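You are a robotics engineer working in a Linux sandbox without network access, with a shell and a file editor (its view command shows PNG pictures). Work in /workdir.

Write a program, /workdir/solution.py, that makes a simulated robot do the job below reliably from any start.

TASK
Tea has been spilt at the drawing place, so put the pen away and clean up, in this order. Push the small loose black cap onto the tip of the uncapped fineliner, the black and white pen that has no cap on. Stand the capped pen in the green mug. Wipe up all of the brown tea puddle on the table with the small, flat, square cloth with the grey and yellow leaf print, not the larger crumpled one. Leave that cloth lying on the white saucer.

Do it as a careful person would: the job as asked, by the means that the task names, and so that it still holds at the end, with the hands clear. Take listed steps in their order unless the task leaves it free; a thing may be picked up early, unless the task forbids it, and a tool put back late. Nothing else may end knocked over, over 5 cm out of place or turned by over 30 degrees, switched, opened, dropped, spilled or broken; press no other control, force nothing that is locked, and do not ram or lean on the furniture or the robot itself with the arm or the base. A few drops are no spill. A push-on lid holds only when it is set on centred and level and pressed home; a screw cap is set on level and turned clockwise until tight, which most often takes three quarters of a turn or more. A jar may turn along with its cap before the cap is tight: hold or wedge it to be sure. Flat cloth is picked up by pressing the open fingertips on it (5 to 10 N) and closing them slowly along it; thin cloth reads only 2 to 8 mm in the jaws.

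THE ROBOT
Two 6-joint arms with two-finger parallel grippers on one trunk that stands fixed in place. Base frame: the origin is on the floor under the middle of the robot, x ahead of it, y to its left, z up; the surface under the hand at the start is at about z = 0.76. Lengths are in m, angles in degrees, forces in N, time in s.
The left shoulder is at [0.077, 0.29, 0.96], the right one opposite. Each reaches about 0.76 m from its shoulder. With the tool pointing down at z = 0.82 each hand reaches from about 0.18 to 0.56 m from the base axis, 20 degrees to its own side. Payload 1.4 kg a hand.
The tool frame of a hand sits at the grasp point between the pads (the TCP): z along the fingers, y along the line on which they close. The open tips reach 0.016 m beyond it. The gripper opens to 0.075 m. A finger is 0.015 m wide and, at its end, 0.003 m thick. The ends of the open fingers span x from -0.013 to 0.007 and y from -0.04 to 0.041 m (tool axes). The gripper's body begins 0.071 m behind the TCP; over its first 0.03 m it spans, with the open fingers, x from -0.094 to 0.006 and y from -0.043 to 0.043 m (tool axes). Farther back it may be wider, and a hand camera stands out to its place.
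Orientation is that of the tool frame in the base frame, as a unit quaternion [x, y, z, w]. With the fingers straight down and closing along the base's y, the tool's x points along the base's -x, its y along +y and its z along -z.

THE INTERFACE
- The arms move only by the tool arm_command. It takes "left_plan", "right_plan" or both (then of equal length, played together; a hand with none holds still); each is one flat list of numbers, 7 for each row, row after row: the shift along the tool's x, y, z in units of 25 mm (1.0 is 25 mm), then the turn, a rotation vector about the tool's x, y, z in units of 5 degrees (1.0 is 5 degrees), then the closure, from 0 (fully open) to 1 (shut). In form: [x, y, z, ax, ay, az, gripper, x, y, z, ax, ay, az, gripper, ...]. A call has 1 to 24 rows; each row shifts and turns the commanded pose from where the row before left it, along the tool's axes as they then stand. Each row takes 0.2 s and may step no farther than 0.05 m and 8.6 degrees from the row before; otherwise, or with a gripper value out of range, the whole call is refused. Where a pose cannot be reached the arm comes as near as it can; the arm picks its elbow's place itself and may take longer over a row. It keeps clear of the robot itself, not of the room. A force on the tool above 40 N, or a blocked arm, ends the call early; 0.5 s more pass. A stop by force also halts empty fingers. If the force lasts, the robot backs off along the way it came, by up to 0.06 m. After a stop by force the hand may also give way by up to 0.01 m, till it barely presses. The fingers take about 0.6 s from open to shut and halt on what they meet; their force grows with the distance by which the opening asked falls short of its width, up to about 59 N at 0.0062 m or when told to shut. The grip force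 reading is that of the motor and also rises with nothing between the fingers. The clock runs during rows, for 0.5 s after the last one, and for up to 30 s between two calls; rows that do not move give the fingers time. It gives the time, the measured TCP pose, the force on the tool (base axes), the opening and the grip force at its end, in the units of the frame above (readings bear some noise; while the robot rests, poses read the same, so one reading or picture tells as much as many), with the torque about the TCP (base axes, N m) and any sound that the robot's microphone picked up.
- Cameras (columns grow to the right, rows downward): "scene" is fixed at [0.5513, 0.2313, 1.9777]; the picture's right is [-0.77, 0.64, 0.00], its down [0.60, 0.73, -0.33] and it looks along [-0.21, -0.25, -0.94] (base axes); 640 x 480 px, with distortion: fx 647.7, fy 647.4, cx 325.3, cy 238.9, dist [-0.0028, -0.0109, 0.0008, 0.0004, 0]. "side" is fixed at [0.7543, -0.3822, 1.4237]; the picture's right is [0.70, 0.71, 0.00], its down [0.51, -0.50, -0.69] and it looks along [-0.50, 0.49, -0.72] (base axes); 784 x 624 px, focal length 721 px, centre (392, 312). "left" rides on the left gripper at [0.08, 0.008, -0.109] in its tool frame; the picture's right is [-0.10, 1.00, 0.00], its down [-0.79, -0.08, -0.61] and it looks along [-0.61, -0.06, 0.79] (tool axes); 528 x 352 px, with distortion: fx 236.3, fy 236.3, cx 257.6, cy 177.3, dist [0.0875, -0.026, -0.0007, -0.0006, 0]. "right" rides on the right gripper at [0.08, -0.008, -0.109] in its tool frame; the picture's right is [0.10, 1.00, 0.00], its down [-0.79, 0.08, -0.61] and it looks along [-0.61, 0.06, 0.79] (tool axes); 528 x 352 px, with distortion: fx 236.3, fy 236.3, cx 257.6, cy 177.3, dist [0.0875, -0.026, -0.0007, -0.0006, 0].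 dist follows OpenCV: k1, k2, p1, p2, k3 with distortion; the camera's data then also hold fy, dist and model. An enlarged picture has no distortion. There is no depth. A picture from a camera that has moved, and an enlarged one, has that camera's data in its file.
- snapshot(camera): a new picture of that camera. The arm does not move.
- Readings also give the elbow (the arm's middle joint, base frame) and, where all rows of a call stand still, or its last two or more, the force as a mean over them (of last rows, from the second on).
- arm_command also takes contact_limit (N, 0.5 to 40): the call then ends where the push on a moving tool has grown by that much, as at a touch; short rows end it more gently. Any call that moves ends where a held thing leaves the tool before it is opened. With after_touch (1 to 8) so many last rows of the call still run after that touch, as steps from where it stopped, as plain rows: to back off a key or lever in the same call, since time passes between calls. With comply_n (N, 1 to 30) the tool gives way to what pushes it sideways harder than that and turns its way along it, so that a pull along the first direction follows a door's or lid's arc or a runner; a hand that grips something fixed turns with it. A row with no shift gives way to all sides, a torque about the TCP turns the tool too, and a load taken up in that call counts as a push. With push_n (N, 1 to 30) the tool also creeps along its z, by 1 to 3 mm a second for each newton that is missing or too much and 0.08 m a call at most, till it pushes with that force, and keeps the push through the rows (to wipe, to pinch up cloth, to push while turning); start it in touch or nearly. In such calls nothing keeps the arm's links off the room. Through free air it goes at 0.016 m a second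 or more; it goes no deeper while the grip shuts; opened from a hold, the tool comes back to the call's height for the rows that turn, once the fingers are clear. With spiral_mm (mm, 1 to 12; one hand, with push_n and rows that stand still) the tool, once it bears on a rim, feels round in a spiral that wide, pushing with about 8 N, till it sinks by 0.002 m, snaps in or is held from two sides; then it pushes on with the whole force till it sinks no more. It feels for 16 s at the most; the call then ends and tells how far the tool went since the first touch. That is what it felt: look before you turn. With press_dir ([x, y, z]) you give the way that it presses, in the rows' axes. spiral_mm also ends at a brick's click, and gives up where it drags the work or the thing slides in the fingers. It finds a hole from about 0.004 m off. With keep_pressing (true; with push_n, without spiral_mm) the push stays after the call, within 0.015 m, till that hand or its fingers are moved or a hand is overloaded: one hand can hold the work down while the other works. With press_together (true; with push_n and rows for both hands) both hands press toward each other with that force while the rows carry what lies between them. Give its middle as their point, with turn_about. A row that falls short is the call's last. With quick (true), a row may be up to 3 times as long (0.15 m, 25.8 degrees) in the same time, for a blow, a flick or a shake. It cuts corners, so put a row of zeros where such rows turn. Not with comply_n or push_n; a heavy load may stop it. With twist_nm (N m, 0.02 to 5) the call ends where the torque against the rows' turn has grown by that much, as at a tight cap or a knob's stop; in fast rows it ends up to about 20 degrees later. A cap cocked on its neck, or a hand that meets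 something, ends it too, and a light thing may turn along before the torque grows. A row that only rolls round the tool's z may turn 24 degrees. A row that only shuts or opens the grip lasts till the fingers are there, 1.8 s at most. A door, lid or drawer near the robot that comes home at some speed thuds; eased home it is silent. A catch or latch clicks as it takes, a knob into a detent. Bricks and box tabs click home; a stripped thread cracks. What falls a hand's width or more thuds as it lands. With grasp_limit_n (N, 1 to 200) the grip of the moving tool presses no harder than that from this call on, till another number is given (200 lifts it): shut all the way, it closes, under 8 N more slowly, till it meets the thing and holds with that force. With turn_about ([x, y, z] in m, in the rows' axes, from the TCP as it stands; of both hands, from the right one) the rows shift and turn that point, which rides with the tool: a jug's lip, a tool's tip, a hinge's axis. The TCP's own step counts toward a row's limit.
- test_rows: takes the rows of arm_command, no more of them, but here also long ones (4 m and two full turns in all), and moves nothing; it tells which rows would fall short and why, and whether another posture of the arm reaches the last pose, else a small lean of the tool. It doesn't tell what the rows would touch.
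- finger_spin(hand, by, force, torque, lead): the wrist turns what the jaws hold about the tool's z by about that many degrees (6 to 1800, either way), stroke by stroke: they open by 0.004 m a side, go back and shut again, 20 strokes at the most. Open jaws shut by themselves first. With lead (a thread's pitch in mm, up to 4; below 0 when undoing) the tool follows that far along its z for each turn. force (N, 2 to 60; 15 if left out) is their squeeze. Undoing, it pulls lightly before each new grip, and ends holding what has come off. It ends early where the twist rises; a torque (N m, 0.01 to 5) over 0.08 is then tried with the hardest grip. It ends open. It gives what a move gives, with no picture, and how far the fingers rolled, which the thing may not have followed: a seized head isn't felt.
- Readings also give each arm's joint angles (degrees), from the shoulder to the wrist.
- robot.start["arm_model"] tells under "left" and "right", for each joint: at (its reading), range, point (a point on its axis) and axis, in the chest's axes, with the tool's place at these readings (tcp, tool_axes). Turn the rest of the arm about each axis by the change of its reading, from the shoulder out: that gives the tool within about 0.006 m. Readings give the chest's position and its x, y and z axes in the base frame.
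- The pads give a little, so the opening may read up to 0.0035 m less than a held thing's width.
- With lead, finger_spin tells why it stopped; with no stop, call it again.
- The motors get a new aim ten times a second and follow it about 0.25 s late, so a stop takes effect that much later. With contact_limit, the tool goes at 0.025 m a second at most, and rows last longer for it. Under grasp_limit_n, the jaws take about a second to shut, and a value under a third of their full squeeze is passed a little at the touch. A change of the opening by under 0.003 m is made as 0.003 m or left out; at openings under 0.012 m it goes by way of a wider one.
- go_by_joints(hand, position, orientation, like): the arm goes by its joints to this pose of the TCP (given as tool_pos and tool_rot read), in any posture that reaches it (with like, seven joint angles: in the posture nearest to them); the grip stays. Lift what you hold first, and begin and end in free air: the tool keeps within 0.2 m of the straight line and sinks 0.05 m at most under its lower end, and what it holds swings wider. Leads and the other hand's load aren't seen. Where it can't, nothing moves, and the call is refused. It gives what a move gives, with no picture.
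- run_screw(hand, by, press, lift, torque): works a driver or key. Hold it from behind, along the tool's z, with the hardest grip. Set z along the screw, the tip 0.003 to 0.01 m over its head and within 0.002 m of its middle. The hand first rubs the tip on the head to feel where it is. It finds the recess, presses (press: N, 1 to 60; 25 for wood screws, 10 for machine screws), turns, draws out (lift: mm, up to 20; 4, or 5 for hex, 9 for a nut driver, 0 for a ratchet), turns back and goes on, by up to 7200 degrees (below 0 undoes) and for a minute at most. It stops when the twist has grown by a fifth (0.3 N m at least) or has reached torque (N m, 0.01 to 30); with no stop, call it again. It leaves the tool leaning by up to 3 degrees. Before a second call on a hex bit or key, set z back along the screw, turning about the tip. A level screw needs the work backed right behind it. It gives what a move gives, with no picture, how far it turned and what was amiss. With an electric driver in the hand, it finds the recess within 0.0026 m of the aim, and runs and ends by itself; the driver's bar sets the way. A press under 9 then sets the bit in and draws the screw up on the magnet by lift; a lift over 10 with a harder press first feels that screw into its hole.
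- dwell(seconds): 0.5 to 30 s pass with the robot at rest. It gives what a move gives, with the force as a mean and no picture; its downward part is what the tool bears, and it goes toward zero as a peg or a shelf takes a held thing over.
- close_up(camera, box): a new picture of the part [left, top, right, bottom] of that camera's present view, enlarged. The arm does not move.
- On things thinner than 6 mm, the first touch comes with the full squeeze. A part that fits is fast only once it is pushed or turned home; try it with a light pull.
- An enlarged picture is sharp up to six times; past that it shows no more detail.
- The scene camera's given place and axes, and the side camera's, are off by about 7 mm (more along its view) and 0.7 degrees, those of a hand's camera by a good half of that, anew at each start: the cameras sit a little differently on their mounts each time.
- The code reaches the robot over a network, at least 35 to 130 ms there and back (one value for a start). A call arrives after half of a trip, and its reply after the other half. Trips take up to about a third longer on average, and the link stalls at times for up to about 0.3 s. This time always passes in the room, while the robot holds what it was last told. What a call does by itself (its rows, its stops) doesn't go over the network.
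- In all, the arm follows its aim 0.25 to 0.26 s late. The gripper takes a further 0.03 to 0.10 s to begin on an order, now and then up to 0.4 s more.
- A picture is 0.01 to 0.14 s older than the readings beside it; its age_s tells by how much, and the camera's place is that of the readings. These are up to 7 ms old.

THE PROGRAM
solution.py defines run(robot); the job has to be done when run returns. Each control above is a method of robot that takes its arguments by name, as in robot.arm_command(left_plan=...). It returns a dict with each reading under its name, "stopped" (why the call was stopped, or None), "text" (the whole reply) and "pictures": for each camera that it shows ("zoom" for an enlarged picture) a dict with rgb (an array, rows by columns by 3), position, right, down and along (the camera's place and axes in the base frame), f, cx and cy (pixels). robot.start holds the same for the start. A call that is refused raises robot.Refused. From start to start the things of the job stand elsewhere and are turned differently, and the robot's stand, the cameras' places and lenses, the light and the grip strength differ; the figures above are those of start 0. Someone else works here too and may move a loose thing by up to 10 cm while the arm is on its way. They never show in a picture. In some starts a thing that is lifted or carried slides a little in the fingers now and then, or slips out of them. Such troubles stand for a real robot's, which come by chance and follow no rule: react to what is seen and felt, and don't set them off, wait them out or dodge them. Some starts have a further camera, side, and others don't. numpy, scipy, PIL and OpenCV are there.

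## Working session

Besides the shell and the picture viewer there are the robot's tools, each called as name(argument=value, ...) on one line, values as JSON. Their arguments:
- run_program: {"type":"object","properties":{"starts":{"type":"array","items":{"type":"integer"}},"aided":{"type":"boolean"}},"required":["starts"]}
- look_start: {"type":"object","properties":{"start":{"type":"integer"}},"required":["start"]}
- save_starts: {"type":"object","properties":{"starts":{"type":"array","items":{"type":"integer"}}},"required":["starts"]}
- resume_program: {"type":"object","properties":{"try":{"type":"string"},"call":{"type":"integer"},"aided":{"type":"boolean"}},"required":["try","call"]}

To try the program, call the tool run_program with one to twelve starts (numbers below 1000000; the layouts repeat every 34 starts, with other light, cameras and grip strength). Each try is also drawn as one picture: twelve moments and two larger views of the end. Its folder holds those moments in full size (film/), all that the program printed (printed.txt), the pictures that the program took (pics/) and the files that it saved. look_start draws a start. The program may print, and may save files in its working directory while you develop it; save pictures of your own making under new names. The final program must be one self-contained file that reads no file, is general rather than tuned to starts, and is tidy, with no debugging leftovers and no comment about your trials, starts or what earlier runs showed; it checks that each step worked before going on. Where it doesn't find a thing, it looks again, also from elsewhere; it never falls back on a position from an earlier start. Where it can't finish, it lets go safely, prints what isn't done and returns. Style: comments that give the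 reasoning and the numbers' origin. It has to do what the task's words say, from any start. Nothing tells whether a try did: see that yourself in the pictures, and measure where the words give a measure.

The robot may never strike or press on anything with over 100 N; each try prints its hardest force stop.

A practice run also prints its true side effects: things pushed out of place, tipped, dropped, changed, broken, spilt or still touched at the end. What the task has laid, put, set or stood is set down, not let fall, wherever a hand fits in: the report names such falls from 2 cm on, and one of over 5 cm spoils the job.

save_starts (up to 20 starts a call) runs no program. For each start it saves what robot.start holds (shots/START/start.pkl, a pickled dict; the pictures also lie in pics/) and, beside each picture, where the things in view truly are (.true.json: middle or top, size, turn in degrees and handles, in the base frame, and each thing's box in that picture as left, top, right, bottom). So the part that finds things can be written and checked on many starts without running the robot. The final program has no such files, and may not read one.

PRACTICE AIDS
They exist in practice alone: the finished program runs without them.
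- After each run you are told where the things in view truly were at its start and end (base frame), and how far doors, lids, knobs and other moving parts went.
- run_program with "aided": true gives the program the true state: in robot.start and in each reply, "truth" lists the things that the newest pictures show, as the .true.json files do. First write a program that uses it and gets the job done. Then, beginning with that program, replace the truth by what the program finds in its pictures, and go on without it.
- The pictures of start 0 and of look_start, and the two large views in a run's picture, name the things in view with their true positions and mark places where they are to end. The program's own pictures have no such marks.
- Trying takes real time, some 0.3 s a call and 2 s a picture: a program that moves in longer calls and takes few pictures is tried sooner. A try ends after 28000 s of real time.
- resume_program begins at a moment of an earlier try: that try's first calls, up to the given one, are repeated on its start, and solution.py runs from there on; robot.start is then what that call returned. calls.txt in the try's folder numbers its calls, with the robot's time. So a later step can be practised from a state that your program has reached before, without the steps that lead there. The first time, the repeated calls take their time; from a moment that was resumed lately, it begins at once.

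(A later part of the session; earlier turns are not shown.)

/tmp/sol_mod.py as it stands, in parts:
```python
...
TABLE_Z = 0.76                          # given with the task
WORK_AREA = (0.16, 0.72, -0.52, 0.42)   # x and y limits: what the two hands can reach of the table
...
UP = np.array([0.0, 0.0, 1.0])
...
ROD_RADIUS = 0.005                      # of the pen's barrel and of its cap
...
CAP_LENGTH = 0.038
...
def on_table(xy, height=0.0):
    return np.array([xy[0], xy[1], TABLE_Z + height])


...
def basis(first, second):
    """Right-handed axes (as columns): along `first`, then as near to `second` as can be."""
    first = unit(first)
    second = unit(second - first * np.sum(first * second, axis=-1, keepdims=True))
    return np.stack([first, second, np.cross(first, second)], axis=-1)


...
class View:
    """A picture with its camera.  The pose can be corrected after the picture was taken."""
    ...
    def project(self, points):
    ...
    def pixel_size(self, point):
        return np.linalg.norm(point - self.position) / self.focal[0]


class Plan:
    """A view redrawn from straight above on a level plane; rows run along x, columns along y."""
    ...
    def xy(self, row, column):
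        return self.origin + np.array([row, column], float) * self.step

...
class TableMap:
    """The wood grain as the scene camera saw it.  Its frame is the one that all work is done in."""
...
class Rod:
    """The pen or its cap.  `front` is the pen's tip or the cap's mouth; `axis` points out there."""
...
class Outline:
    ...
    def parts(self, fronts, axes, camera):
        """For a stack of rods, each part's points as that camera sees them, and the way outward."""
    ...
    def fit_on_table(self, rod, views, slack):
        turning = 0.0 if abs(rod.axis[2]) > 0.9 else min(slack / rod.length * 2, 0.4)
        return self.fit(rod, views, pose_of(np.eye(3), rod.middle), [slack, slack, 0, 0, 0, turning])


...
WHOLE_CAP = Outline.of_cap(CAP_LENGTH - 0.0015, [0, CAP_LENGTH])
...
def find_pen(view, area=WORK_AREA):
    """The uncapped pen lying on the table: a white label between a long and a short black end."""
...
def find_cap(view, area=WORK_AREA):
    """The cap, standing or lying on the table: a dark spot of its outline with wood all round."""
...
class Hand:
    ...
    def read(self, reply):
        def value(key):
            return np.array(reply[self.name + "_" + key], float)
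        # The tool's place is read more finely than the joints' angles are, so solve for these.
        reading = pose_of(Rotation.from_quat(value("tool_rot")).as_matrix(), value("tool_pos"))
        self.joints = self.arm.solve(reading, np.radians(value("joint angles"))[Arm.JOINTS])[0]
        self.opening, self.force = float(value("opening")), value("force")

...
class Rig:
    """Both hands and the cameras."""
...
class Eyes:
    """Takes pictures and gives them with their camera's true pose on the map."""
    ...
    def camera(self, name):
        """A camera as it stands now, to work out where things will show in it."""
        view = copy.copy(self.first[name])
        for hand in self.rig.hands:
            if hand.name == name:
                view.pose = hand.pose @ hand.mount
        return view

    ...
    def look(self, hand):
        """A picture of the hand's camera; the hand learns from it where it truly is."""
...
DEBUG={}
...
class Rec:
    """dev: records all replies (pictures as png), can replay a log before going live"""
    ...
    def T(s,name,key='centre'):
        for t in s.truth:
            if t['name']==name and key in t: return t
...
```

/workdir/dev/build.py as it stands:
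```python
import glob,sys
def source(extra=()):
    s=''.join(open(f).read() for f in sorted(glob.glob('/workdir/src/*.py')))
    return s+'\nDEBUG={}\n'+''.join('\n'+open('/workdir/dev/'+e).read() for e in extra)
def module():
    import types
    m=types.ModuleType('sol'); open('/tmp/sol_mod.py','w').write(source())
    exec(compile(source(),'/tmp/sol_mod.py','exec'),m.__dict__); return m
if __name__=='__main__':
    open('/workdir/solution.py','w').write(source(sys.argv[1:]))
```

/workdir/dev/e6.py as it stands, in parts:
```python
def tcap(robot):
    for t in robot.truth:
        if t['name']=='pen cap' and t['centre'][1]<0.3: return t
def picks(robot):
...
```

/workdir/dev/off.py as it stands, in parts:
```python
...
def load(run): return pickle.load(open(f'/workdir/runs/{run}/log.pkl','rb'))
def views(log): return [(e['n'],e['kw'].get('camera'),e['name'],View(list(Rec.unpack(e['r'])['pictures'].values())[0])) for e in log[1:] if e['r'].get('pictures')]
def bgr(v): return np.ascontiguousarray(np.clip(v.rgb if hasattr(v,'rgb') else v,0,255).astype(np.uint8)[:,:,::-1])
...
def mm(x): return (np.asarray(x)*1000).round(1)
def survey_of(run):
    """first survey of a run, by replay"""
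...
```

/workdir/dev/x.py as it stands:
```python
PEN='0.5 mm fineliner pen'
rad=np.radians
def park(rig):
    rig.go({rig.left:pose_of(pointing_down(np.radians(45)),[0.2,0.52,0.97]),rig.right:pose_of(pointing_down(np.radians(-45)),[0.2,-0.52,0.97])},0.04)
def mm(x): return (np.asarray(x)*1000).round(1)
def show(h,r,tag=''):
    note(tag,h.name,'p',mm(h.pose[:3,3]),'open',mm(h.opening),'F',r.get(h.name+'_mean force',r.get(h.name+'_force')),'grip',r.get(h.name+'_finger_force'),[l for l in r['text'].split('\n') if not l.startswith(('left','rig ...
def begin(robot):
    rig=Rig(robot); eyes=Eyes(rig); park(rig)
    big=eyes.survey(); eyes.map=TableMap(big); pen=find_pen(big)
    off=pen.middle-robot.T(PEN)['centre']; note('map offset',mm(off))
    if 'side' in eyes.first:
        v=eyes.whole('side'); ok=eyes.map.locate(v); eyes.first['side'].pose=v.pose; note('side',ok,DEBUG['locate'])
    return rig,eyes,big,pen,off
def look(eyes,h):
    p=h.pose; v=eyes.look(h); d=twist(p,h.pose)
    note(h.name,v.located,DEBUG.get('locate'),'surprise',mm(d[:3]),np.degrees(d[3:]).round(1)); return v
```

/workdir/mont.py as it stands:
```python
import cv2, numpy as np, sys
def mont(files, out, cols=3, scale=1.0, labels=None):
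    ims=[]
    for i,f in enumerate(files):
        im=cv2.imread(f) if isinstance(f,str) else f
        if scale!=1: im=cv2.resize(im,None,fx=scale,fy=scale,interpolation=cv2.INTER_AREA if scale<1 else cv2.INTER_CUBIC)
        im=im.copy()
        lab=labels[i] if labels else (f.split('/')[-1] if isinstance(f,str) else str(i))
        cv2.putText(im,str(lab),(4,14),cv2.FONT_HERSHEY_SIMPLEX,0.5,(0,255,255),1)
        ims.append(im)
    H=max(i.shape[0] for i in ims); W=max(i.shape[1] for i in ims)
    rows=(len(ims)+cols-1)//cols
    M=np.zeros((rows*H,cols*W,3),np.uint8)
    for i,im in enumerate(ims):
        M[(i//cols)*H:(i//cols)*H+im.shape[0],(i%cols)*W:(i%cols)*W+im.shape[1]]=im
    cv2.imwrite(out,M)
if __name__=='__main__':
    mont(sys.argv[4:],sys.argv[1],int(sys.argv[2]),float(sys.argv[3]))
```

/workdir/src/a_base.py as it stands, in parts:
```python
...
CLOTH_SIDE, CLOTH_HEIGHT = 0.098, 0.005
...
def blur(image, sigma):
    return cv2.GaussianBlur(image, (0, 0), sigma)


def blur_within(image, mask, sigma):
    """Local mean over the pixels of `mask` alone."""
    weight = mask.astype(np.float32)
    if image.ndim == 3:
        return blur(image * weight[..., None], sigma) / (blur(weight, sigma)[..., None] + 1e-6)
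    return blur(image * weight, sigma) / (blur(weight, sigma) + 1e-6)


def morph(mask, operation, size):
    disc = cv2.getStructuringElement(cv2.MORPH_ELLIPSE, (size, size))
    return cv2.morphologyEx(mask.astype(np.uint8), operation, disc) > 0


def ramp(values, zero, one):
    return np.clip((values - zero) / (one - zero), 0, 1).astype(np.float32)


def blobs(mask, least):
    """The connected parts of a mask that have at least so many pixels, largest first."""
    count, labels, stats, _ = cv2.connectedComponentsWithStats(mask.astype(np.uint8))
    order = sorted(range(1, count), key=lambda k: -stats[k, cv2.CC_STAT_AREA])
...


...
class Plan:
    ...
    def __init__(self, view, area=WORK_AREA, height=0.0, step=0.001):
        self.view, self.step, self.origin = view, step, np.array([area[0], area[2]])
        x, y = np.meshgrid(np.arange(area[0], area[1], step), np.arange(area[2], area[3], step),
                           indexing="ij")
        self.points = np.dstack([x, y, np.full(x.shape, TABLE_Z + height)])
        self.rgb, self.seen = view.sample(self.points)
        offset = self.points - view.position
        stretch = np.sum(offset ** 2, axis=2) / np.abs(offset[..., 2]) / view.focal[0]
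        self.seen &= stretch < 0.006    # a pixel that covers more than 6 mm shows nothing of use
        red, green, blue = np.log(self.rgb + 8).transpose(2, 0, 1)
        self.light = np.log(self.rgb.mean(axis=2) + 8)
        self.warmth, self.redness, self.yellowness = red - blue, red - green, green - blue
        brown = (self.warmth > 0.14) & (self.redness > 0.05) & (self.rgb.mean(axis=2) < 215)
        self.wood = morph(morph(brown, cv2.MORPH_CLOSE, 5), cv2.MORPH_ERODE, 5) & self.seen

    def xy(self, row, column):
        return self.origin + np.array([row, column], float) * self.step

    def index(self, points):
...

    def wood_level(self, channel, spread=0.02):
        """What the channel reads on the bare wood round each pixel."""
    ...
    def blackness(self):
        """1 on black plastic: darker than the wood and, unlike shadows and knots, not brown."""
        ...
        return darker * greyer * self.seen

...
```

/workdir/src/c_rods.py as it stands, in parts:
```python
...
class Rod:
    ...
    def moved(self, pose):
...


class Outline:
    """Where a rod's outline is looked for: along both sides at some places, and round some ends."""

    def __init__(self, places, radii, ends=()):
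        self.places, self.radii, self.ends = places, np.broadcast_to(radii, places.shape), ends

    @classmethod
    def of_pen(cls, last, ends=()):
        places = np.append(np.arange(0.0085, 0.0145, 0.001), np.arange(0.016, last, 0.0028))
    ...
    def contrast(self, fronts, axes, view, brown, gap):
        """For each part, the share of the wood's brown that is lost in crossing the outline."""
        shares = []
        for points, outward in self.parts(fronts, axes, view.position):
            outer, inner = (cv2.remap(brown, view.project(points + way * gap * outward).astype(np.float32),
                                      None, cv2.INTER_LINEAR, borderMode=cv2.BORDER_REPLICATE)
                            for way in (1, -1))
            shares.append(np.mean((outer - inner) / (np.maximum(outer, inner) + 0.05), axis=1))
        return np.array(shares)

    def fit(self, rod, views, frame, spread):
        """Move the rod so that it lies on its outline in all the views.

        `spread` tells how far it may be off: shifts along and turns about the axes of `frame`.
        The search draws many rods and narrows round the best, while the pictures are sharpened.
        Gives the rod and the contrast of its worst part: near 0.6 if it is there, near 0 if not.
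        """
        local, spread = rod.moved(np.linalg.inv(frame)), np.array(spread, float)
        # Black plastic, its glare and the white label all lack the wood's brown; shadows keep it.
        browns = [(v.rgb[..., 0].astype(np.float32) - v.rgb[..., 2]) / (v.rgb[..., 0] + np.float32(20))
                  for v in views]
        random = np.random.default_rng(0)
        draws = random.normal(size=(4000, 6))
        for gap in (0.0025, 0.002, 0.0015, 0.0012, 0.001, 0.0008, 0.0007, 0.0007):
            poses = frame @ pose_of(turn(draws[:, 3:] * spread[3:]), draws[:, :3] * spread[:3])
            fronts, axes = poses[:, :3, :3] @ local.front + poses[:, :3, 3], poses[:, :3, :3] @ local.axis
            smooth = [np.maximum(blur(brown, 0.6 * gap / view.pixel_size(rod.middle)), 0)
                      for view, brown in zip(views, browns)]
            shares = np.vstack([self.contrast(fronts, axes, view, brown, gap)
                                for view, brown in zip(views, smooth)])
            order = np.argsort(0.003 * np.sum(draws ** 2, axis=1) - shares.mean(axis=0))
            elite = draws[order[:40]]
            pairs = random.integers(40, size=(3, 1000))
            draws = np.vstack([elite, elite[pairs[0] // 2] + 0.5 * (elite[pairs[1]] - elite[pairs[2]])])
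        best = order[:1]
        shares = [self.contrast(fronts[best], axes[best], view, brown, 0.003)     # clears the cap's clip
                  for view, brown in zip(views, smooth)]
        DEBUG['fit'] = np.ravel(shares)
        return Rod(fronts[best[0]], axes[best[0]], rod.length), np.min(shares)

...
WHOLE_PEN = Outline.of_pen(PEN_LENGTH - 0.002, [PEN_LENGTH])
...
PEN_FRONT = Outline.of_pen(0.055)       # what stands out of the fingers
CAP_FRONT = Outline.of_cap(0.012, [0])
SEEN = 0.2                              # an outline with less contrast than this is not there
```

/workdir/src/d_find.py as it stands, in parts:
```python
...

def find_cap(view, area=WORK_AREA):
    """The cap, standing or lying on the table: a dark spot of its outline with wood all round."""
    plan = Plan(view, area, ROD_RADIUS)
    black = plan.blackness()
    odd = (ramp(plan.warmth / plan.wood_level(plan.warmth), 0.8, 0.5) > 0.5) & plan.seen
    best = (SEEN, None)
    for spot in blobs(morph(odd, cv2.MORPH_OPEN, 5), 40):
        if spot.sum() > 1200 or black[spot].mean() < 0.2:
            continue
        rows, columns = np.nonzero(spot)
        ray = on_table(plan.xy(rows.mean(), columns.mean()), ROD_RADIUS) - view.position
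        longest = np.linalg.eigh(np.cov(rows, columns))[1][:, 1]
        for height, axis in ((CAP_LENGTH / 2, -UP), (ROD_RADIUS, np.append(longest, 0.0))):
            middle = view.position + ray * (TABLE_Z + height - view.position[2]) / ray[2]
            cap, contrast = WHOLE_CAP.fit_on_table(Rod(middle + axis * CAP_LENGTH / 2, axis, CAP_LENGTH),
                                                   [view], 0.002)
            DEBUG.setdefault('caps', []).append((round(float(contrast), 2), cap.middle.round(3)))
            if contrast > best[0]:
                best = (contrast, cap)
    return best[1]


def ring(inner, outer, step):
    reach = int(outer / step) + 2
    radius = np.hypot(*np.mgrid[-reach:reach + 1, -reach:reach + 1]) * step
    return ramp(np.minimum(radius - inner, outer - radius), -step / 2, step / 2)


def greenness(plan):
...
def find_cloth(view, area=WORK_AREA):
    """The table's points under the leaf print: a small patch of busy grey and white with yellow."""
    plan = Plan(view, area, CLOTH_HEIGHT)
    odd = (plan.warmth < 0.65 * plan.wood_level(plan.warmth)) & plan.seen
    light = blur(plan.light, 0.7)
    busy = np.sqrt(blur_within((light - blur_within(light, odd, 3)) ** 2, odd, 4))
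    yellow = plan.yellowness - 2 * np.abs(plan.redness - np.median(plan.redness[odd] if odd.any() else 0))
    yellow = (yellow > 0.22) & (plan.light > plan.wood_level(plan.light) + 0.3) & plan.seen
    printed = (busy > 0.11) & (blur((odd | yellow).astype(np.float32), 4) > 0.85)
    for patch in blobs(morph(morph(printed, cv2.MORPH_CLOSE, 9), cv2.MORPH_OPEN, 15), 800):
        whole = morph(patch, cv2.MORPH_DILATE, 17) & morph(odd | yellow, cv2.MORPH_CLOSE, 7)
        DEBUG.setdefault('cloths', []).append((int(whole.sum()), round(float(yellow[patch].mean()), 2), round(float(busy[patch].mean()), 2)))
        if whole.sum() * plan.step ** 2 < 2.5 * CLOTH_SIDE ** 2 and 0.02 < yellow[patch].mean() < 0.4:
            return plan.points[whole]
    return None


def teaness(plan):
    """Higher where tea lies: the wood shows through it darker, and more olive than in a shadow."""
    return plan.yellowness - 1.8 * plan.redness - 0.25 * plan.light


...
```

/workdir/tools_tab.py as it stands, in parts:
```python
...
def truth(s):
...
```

View /workdir/v/a.png

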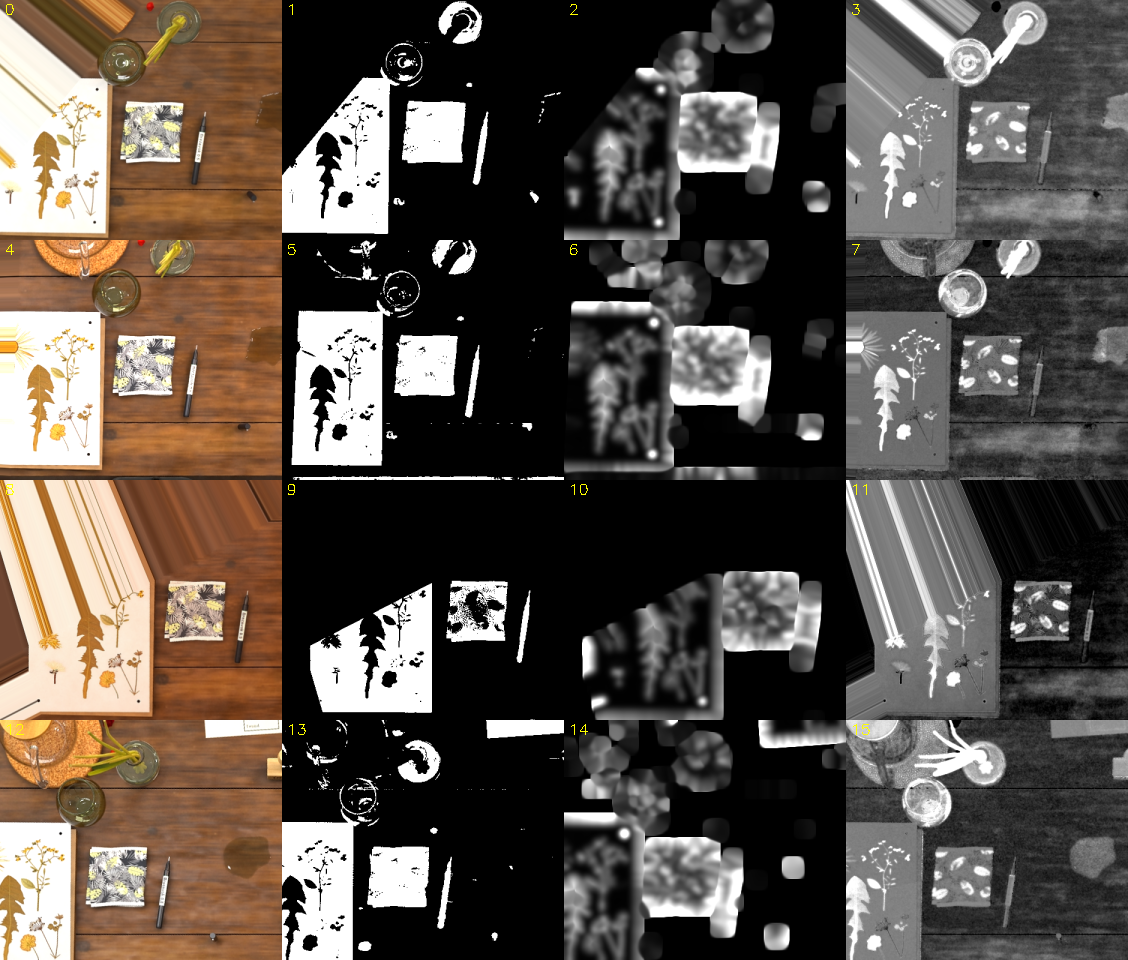

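```bash
cd /workdir; cat >> dev/off.py <<'E'
def overlay(v,items,centre,reach,size=300):
    """crop of view round a point with outlines [(Outline,Rod)]"""
    c=v.project(centre); r=reach/v.pixel_size(centre); k=size/(2*r)
    M=np.array([[k,0,size/2-k*c[0]],[0,k,size/2-k*c[1]]]); im=cv2.warpAffine(bgr(v),M,(size,size),flags=cv2.INTER_CUBIC)
    for o,rod in items:
        for pts,_ in o.parts(rod.front[None],rod.axis[None],v.position):
            for p in v.project(pts[0])@M[:,:2].T+M[:,2]: cv2.circle(im,tuple(np.round(p*4).astype(int).tolist()),4,(0,255,0),-1,cv2.LINE_AA,2)
    return im
E
cat > dev/t4.py <<'E'
exec(open('/workdir/dev/off.py').read())
ims=[]
for s in (0,5,11,15):
    run=f'008_start{s}'; v=survey_of(run); log=load(run); T={}
    for e in log:
        for t in e['r'].get('truth',[]):
            if 'centre' in t and t['centre'][1]<0.3: T.setdefault(t['name'],t)
    off=find_pen(v).middle-T['0.5 mm fineliner pen']['centre']
    cap=Rod(np.array(T['pen cap']['centre'])+off-[0,0,0.019],-UP,CAP_LENGTH)
    c2,sc=WHOLE_CAP.fit_on_table(cap,[v],0.002); print(s,mm(c2.front-cap.front),DEBUG['fit'].round(2))
    ims.append(overlay(v,[(WHOLE_CAP,c2)],c2.middle,0.02))
    DEBUG.clear(); find_cap(v); print([(a,mm(b-c2.middle).tolist()) for a,b in DEBUG['caps'] if np.linalg.norm(b-c2.middle)<0.03])
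mont(ims,'/workdir/v/a.png',4)
E
python3 dev/t4.py
```

```text
0 [ 0.  -0.5  0. ] [0.47 0.52 0.3  0.65]
[(0.26, [-2.3, 0.8, 0.0]), (0.03, [-5.3, -3.2, -14.0])]
5 [0.9 1.3 0. ] [0.35 0.29 0.18 0.64]
[(0.18, [-0.4, 0.5, 0.0]), (-0.01, [-1.4, -8.5, -14.0])]
11 [-1.5  0.1  0. ] [0.53 0.4  0.19 0.38]
[(0.19, [0.3, -0.6, 0.0]), (0.02, [5.3, -1.6, -14.0])]
15 [2.2 1.3 0. ] [0.87 0.84 0.62 0.13]
[]
```

View /workdir/v/a.png

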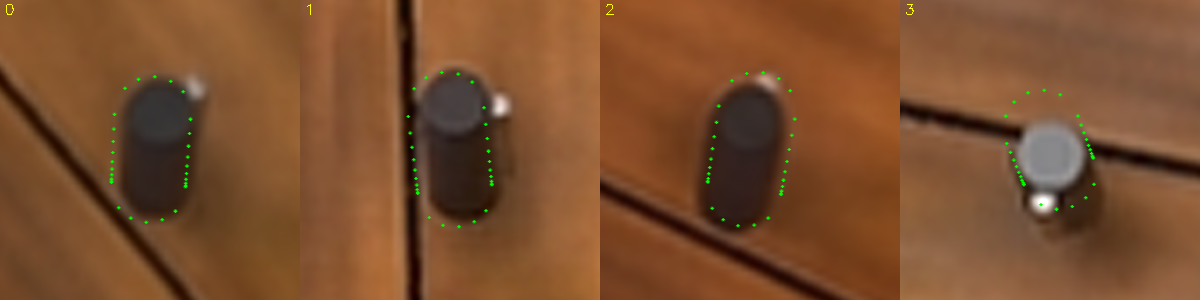

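```bash
cd /workdir; python3 - <<'E'
s=open('/workdir/src/c_rods.py').read()
s=s.replace('''            shares.append(np.mean((outer - inner) / (np.maximum(outer, inner) + 0.05), axis=1))
''','''            shares.append(np.mean(outer - inner, axis=1))
''')
a=s.index("        # Black plastic, its glare"); b=s.index("        random = np.random")
s=s[:a]+"        browns = [brownness(view, rod.middle) for view in views]\n"+s[b:]
s=s.replace('''            smooth = [np.maximum(blur(brown, 0.6 * gap / view.pixel_size(rod.middle)), 0)
                      for view, brown in zip(views, browns)]
''','''            smooth = [blur(brown, 0.6 * gap / view.pixel_size(rod.middle)) for view, brown in zip(views, browns)]
''')
s=s.replace('''class Outline:''','''def brownness(view, point):
    """1 on the wood, 0 on what lacks its brown: black plastic, its glare, the label, the fingers."""
    red, _, blue = np.moveaxis(view.rgb.astype(np.float32), 2, 0)
    brown = np.maximum(red - blue, 0) / np.sqrt(red + 20)
    reach = int(0.007 / view.pixel_size(point)) + 1
    wood = cv2.dilate(cv2.blur(brown, (reach, reach)), np.ones((2 * reach + 1,) * 2, np.uint8))
    return np.minimum(brown / np.maximum(cv2.blur(wood, (reach, reach)), 2.0), 1)


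class Outline:''')
s=s.replace("(0.0025, 0.002, 0.0015, 0.0012, 0.001, 0.0008, 0.0007, 0.0007)","(0.0025, 0.002, 0.0015, 0.0012, 0.001, 0.001, 0.001)")
open('/workdir/src/c_rods.py','w').write(s)
s=open('/workdir/src/a_base.py').read()
s=s.replace('''        self.wood = morph(morph(brown, cv2.MORPH_CLOSE, 5), cv2.MORPH_ERODE, 5) & self.seen
''','''        self.wood = morph(morph(brown, cv2.MORPH_CLOSE, 5), cv2.MORPH_ERODE, 5) & self.seen
        if self.wood.any():             # in warm light white things pass for brown, but far less so
            pale = self.redness < 0.4 * np.percentile(self.redness[self.wood], 70)
            self.wood &= ~morph(morph(pale, cv2.MORPH_OPEN, 3), cv2.MORPH_DILATE, 5)
''')
open('/workdir/src/a_base.py','w').write(s)
s=open('/workdir/src/d_find.py').read()
a=s.index('    odd = (plan.warmth < 0.65'); b=s.index('def teaness')
s=s[:a]+'''    odd = (plan.redness < 0.5 * plan.wood_level(plan.redness, 0.05)) & plan.seen
    core = morph(morph(odd, cv2.MORPH_CLOSE, 3), cv2.MORPH_ERODE, 5)
    light = blur(plan.light, 0.7)
    busy = np.sqrt(blur_within((light - blur_within(light, core, 3)) ** 2, core, 4))
    yellow = (plan.yellowness - 1.5 * plan.redness > 0.15) & (plan.light > plan.wood_level(plan.light) + 0.2)
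    for patch in blobs(morph(morph((busy > 0.085) & core, cv2.MORPH_CLOSE, 9), cv2.MORPH_OPEN, 15), 700):
        whole = morph(patch, cv2.MORPH_DILATE, 17) & morph(odd, cv2.MORPH_OPEN, 13)
        DEBUG.setdefault('cloths', []).append((int(whole.sum()), round(float(yellow[patch].mean()), 2), round(float(busy[patch].mean()), 2)))
        if whole.sum() * plan.step ** 2 < 2.5 * CLOTH_SIDE ** 2 and 0.02 < yellow[patch].mean() < 0.4:
            return plan.points[whole]
    return None


'''+s[b:]
s=s.replace('''    odd = (ramp(plan.warmth / plan.wood_level(plan.warmth), 0.8, 0.5) > 0.5) & plan.seen
    best = (SEEN, None)
    for spot in blobs(morph(odd, cv2.MORPH_OPEN, 5), 40):
        if spot.sum() > 1200 or black[spot].mean() < 0.2:
            continue
''','''    chroma = (plan.rgb[..., 0] - plan.rgb[..., 2]) / np.sqrt(plan.rgb[..., 0] + 20)
    odd = (chroma < 0.5 * plan.wood_level(chroma)) & plan.seen
    best = (SEEN, None)
    for spot in blobs(morph(odd, cv2.MORPH_OPEN, 7), 55):
        if spot.sum() > 1200 or np.median(plan.light[spot] - plan.wood_level(plan.light)[spot]) > 0.4:
            continue
''').replace("    black = plan.blackness()\n    chroma","    chroma")
open('/workdir/src/d_find.py','w').write(s)
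E
python3 dev/t5.py 008_start{0,5,11,15}; cp v/a.png v/b.png; python3 dev/t4.py; python3 -c "
import cv2,numpy as np
a,b=cv2.imread('v/a.png'),cv2.imread('v/b.png'); a=cv2.copyMakeBorder(a,0,0,0,b.shape[1]-a.shape[1],0); cv2.imwrite('v/a.png',np.vstack([a,b]))"
```

```text
008_start0 pen 0.31 [0.68 0.72 0.7 ] -8.7 caps [0.32, 0.26, 0.23, 0.2] -1.0 cloth [(9683, 0.18, 0.14)] pud 0.18 mug 0.85 sau 0.93 5.8s
008_start5 pen 0.20 [0.72 0.72 0.73] -8.4 caps [0.28, 0.28, 0.19, 0.16] -1.0 cloth [(9414, 0.16, 0.17)] pud 0.20 mug 0.87 sau 0.98 6.1s
008_start11 pen 0.43 [0.51 0.55 0.57] -8.2 caps [0.24, 0.24, 0.22, 0.2] -1.0 cloth [(7920, 0.13, 0.15)] pud 0.17 mug 0.48 sau 0.99 5.2s
008_start15 pen 0.26 [0.62 0.73 0.65] -8.2 caps [0.28, 0.26, 0.1, 0.1] -1.0 cloth [(9467, 0.17, 0.15)] pud 0.21 mug 0.58 sau 0.99 5.6s
0 [-0.6 -0.4  0. ] [0.68 0.49 0.33 0.71]
[(0.32, [0.2, -0.5, 0.0]), (0.02, [-2.8, -3.5, -14.0])]
5 [2.3 0.6 0. ] [0.52 0.32 0.29 0.61]
[(0.28, [0.2, -0.0, 0.0]), (-0.01, [-1.8, -8.0, -14.0])]
11 [-0.2 -0.7  0. ] [0.58 0.52 0.24 0.53]
[(0.24, [-0.1, 0.1, 0.0]), (-0.0, [-7.1, -2.9, -14.0])]
15 [2.5 1.4 0. ] [0.81 0.72 0.51 0.28]
[(0.26, [-0.3, 0.1, 0.0]), (-0.08, [2.7, 2.1, -14.0])]
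```

View /workdir/v/a.png

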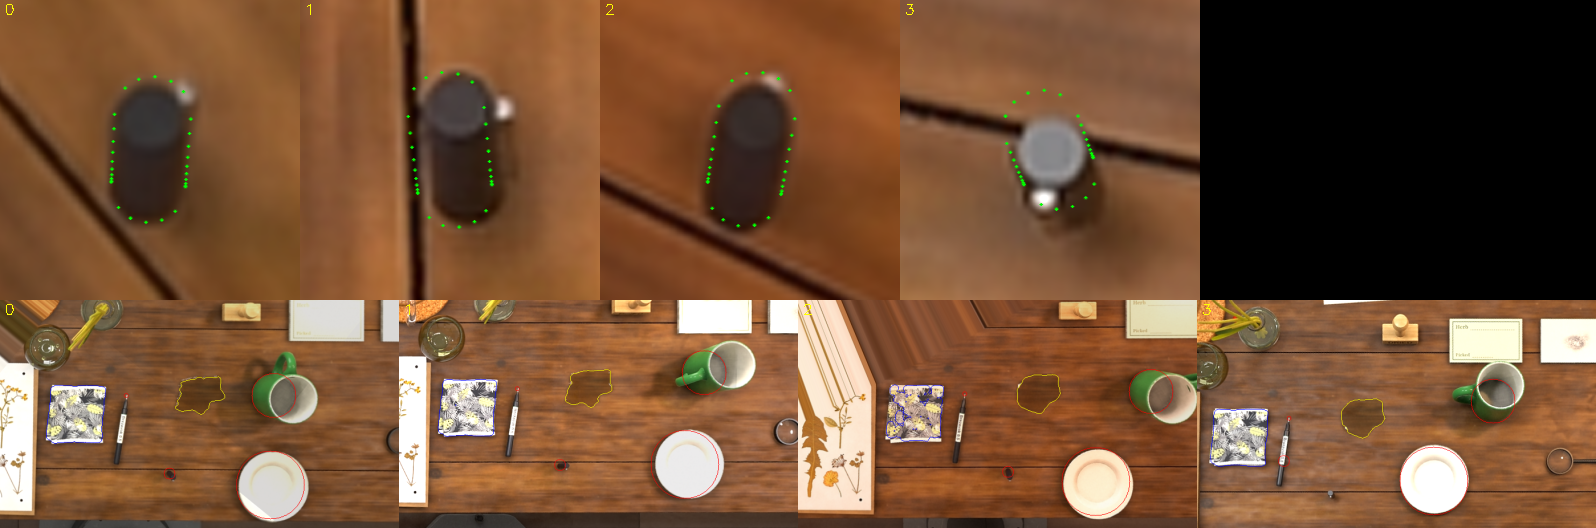

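```bash
cd /workdir; sed -i "s/DEBUG.setdefault('caps', \[\]).append((round(float(contrast), 2), cap.middle.round(3)))/DEBUG.setdefault('caps', []).append((round(float(contrast), 2), cap.middle.round(3), cap, DEBUG['fit']))/" src/d_find.py
cat > dev/t6.py <<'E'
exec(open('/workdir/dev/off.py').read())
ims=[];lab=[]
for run in sys.argv[1:]:
    v=survey_of(run); DEBUG.clear(); find_cap(v)
    for sc,m,cap,f in sorted(DEBUG['caps'],key=lambda c:-c[0])[:4]:
        ims.append(overlay(v,[(WHOLE_CAP,cap)],m,0.03,200)); lab.append(' '.join('%d'%(x*100) for x in f))
mont(ims,'/workdir/v/a.png',8,labels=lab)
E
python3 dev/t6.py 008_start{0,5,11,15}
```

```text
(no output)
```

View /workdir/v/a.png

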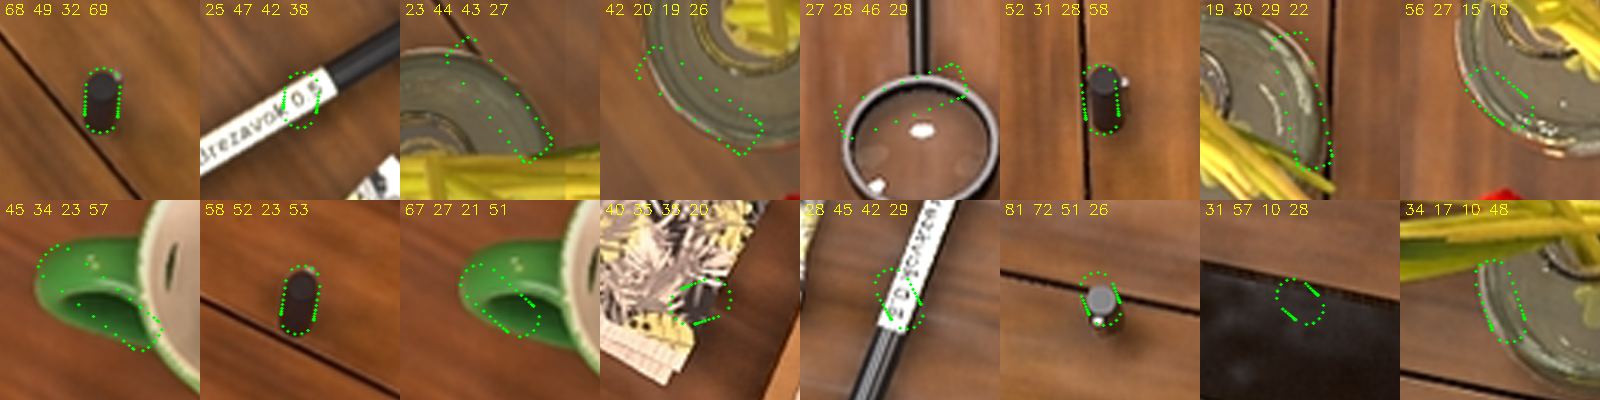

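```bash
cd /workdir; python3 - <<'E'
s=open('/workdir/src/c_rods.py').read()
s=s.replace("Gives the rod and the contrast of its worst part: near 0.6 if it is there, near 0 if not.","Gives the rod and its outline's contrast: 0.4 or more if it is there, near 0 if not.")
s=s.replace("rod.length), np.min(shares)","rod.length), (np.min(shares) + np.mean(shares)) / 2")
s=s.replace("SEEN = 0.2 ","SEEN = 0.25")
open('/workdir/src/c_rods.py','w').write(s)
s=open('/workdir/src/d_find.py').read()
a=s.index('def find_cap'); b=s.index('def ring(')
s=s[:a]+'''def find_cap(view, area=WORK_AREA):
    """The cap, standing or lying on the table: a dull spot of its outline with wood all round."""
    plan = Plan(view, area, ROD_RADIUS)
    chroma = (plan.rgb[..., 0] - plan.rgb[..., 2]) / np.sqrt(plan.rgb[..., 0] + 20)
    dull = morph((chroma < 0.5 * plan.wood_level(chroma)) & plan.seen, cv2.MORPH_OPEN, 7)
    lighter = plan.light - plan.wood_level(plan.light)
    other = morph(plan.redness < 0.6 * plan.wood_level(plan.redness), cv2.MORPH_OPEN, 3) | dull
    best = (SEEN, None)
    for spot in blobs(dull, 55):
        if spot.sum() > 1200 or np.median(lighter[spot]) > 0.4:
            continue
        crowded = other[morph(spot, cv2.MORPH_DILATE, 25) & ~morph(spot, cv2.MORPH_DILATE, 11)].mean()
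        if crowded > 0.25:
            continue
        rows, columns = np.nonzero(spot)
        ray = on_table(plan.xy(rows.mean(), columns.mean()), ROD_RADIUS) - view.position
        longest = np.linalg.eigh(np.cov(rows, columns))[1][:, 1]
        for height, axis in ((CAP_LENGTH / 2, -UP), (ROD_RADIUS, np.append(longest, 0.0))):
            middle = view.position + ray * (TABLE_Z + height - view.position[2]) / ray[2]
            cap, contrast = WHOLE_CAP.fit_on_table(Rod(middle + axis * CAP_LENGTH / 2, axis, CAP_LENGTH),
                                                   [view], 0.002)
            DEBUG.setdefault('caps', []).append((round(float(contrast - crowded), 2), cap.middle.round(3), cap, DEBUG['fit']))
            if contrast - crowded > best[0]:
                best = (contrast - crowded, cap)
    return best[1]


'''+s[b:]
open('/workdir/src/d_find.py','w').write(s)
E
python3 dev/t5.py 008_start{0,5,11,15}
cat > dev/t7.py <<'E'
exec(open('/workdir/dev/off.py').read())
# rod fits in hand views and at the meeting, by replay
src=''.join(open('/workdir/dev/'+f).read()+'\n' for f in ('x.py','e6.py')); exec(src)
log=load('011_start0'); rec=Rec(None,log,10**6); V={n:v for n,c,nm,v in views(log)}
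keep={}
_close,_look=Eyes.close,Eyes.look
def close(s,*a): v=_close(s,*a); keep[rec.n]=(v,[h.pose for h in s.rig.hands]); return v
def lk(s,*a): v=_look(s,*a); keep[rec.n]=(v,[h.pose for h in s.rig.hands]); return v
Eyes.close,Eyes.look=close,lk
rig,eyes,big,off,held_pen,held_cap,PL,PR,a,m=picks(rec)
pen=find_pen(big); cap=find_cap(big); ims=[]
for n in (9,12,15):
    r,c=WHOLE_PEN.fit_on_table(pen,[keep[n][0]],0.003); print(n,mm(r.front-pen.front),mm(r.middle-pen.middle),DEBUG['fit'].round(2)); ims.append(overlay(keep[n][0],[(WHOLE_PEN,r)],r.middle,0.07))
for n in (20,22,23,29,30):
    r,c=WHOLE_CAP.fit_on_table(cap,[keep[n][0]],0.003); print(n,mm(r.front-cap.front),DEBUG['fit'].round(2)); ims.append(overlay(keep[n][0],[(WHOLE_CAP,r)],r.middle,0.03))
L,R=rig.hands
for k in range(4):
    vs=[eyes.close('right',m-0.01*a,0.04),eyes.close('scene',m-0.01*a,0.04)]; eyes.close('side',m-0.01*a,0.05)
    t=time.time(); p0,c0=held_pen.moved(L.pose),held_cap.moved(R.pose)
    p,sp=PEN_FRONT.fit(p0,vs,L.pose,[.005,.002,.005,.02,.08,.02]); f1=DEBUG['fit']; c,sc=CAP_FRONT.fit(c0,vs,R.pose,[.003,.001,.003,.02,.06,.02])
    B=basis(a,UP); tp,tc=rec.T(PEN),tcap(rec); d=(np.array(tp['centre'])+0.06*p.axis)-(np.array(tc['centre'])+0.019*c0.axis)
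    print('seen',mm((p.front-c.front)@B),'true',mm(d@B),'kin',mm((p0.front-c0.front)@B),'turned',np.degrees((p.axis-p0.axis)@B).round(1),np.degrees((c.axis-c0.axis)@B).round(1),f1.round(2),DEBUG['fit'].round(2),'%.1fs'%(time.time()-t))
    if k in(1,3): ims+=[overlay(v,[(PEN_FRONT,p),(CAP_FRONT,c)],m-0.015*a,0.04) for v in vs]
    if k<3:
        while log[rec.n+1]['name']=='arm_command':
            r=rec.arm_command(); L.read(r); R.read(r)
mont(ims,'/workdir/v/a.png',4)
E
python3 dev/t7.py
```

```text
008_start0 pen 0.31 [0.68 0.72 0.7 ] -8.7 caps [0.44, 0.31, 0.14, 0.09] -1.0 cloth [(9683, 0.18, 0.14)] pud 0.18 mug 0.85 sau 0.93 2.8s
008_start5 pen 0.20 [0.72 0.72 0.73] -8.4 caps [0.35, 0.19, 0.17, 0.14] -1.0 cloth [(9414, 0.16, 0.17)] pud 0.20 mug 0.87 sau 0.98 2.8s
008_start11 pen 0.43 [0.51 0.55 0.57] -8.2 caps [0.35, 0.08] -1.0 cloth [(7920, 0.13, 0.15)] pud 0.17 mug 0.48 sau 0.99 2.6s
008_start15 pen 0.26 [0.62 0.73 0.65] -8.2 caps [0.42, 0.31, 0.17, 0.17] -1.0 cloth [(9467, 0.17, 0.15)] pud 0.21 mug 0.58 sau 0.99 2.9sTraceback (most recent call last):
  File "/workdir/dev/t7.py", line 10, in <module>
    rig,eyes,big,off,held_pen,held_cap,PL,PR,a,m=picks(rec)
                                                 ~~~~~^^^^^
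  File "<string>", line 28, in picks
  File "/tmp/sol_mod.py", line 787, in go
    return self.rig.go({self: target}, step, opening, within, **options)
           ~~~~~~~~~~~^^^^^^^^^^^^^^^^^^^^^^^^^^^^^^^^^^^^^^^^^^^^^^^^^^
  File "/tmp/sol_mod.py", line 847, in go
    self.settle(goals, within)
    ~~~~~~~~~~~^^^^^^^^^^^^^^^
  File "/tmp/sol_mod.py", line 864, in settle
    self.play(steps)
    ~~~~~~~~~^^^^^^^
  File "/tmp/sol_mod.py", line 812, in play
    reply = self.robot.arm_command(**plans, **options)
  File "/tmp/sol_mod.py", line 1108, in call
    assert e['name']==name,('replay differs',s.n,e['name'],name)
           ^^^^^^^^^^^^^^^
AssertionError: ('replay differs', 12, 'snapshot', 'arm_command')
```

View /workdir/v/a.png

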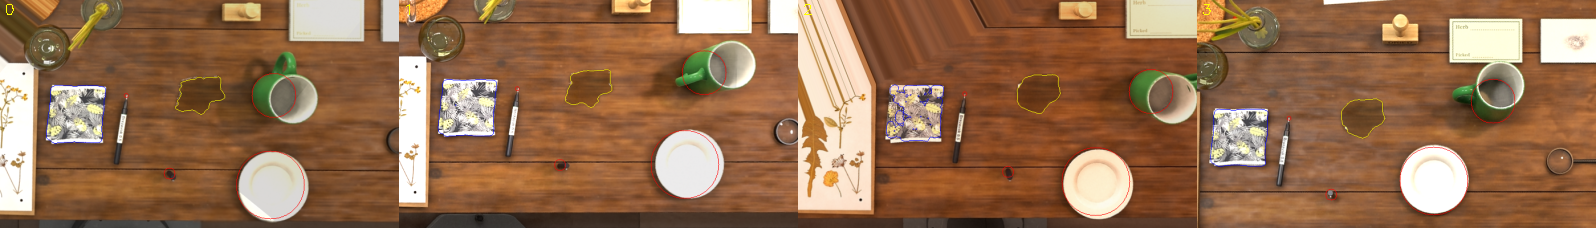

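```bash
cd /workdir; sed -i "s/spot.sum() > 1200/spot.sum() > 750/" src/d_find.py; cat >> dev/off.py <<'E'
def walk(run,upto=10**6):
    """go through a log as the program would: n -> (view with corrected pose, {hand: pose}, truth)"""
    log=load(run); rec=Rec(None,log,10**6); rig=Rig(rec); eyes=Eyes(rig); eyes.map=TableMap(survey_of(run)); out={}
    while rec.n+1<min(len(log),upto+1):
        e=log[rec.n+1]; v=None
        if e['name']=='snapshot' and e['kw']['camera'] in('left','right'): v=eyes.look(getattr(rig,e['kw']['camera']))
        elif e['name']=='snapshot': v=eyes.whole(e['kw']['camera'])
        elif e['name']=='close_up': v=View(rec.close_up()['pictures']['zoom']); v.pose=eyes.camera(e['kw']['camera']).pose
        else:
            r=getattr(rec,e['name'])()
            if 'left_tool_pos' in r: [h.read(r) for h in rig.hands]
        if v is not None: out[rec.n]=(v,{h.name:h.pose for h in rig.hands},list(rec.truth[:40]))
    return out,rig,eyes
def tr(truth,name): return next(t for t in truth if t['name']==name and 'centre' in t and t['centre'][1]<0.33)
PEN='0.5 mm fineliner pen'
E
cat > dev/t7.py <<'E'
exec(open('/workdir/dev/off.py').read())
keep,rig,eyes=walk('011_start0',59); big=survey_of('011_start0')
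pen=find_pen(big); cap=find_cap(big); ims=[]
for n in (9,12):
    r,c=WHOLE_PEN.fit_on_table(pen,[keep[n][0]],0.003); print(n,mm(r.front-pen.front),mm(r.middle-pen.middle),DEBUG['fit'].round(2)); ims.append(overlay(keep[n][0],[(WHOLE_PEN,r)],r.middle,0.07))
for n in (20,22,23,29,30):
    r,c=WHOLE_CAP.fit_on_table(cap,[keep[n][0]],0.003); print(n,mm(r.front-cap.front),DEBUG['fit'].round(2))
    if n!=29: ims.append(overlay(keep[n][0],[(WHOLE_CAP,r)],r.middle,0.03))
    if n==23: cap1=r
held_pen=pen.moved(np.linalg.inv(keep[15][1]['left'])); held_cap=cap1.moved(np.linalg.inv(keep[35][1]['right']))
for h in(held_pen,held_cap): h.front[1]=h.axis[1]=0
for n in (45,49,53,57):
    vs=[keep[n][0],keep[n+1][0]]; P=keep[n][1]
    t=time.time(); p0,c0=held_pen.moved(P['left']),held_cap.moved(P['right']); a=p0.axis
    p,sp=PEN_FRONT.fit(p0,vs,P['left'],[.005,.002,.005,.02,.08,.02]); f1=DEBUG['fit']; c,sc=CAP_FRONT.fit(c0,vs,P['right'],[.003,.001,.003,.02,.06,.02])
    B=basis(a,UP); tp,tc=tr(keep[n+2][2],PEN),tr(keep[n+2][2],'pen cap'); d=(np.array(tp['centre'])+0.06*p.axis)-(np.array(tc['centre'])+0.019*c0.axis)
    print('seen',mm((p.front-c.front)@B),'true',mm(d@B),'kin',mm((p0.front-c0.front)@B),'turned',np.degrees((p.axis-p0.axis)@B).round(1),np.degrees((c.axis-c0.axis)@B).round(1),f1.round(2),DEBUG['fit'].round(2),'%.1fs'%(time.time()-t))
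    if n in(45,49,57): ims+=[overlay(v,[(PEN_FRONT,p),(CAP_FRONT,c)],c.front-0.015*a,0.04) for v in vs]
mont(ims,'/workdir/v/a.png',4)
E
python3 dev/t7.py
```

```text
9 [ 0.5 -0.3  0. ] [ 0.5 -0.6  0. ] [0.43 0.66 0.56]
12 [ 0.2 -0.4  0. ] [ 0.1 -0.6  0. ] [0.33 0.67 0.38]
20 [-0.3  0.3  0. ] [0.05 0.46 0.27 0.79]
22 [0.4 0.  0. ] [0.05 0.41 0.3  0.85]
23 [0.1 0.2 0. ] [-0.1   0.43  0.32  0.83]
29 [0.3 1.5 0. ] [-0.1   0.27  0.14  0.84]
30 [-0.1  1.1  0. ] [-0.16  0.26  0.13  0.86]
seen [-34.5  -0.7   1.7] true [-35.8  -2.2   1.6] kin [-35.4  -1.2   1.7] turned [-0.  -0.5 -0.4] [ 0.1 -0.2 -2.1] [0.59 0.75 0.88 0.9 ] [0.25 0.52 0.54 0.98 0.92 0.92] 0.1s
seen [-9.4  0.4  0.1] true [-10.6  -1.    0. ] kin [-10.1   0.5  -0.4] turned [-0.  -0.8 -0.4] [ 0.1 -0.3 -2. ] [0.61 0.82 0.87 0.86] [0.27 0.51 0.51 0.98 0.92 0.92] 0.1s
seen [-2.8  0.9 -1.1] true [-4.4 -1.  -1.5] kin [-3.3  1.4 -1.4] turned [-0.  -0.9 -0.4] [ 0.1 -0.  -2. ] [0.63 0.71 0.84 0.87] [0.24 0.5  0.48 0.98 0.92 0.84] 0.1s
seen [-1.7  1.2  0.1] true [-3.3 -0.5 -0.2] kin [-2.4  1.4 -0.3] turned [-0.  -0.8 -0.4] [ 0.1 -0.4 -2.2] [0.64 0.73 0.85 0.86] [0.25 0.5  0.47 0.97 0.92 0.84] 0.1s
```

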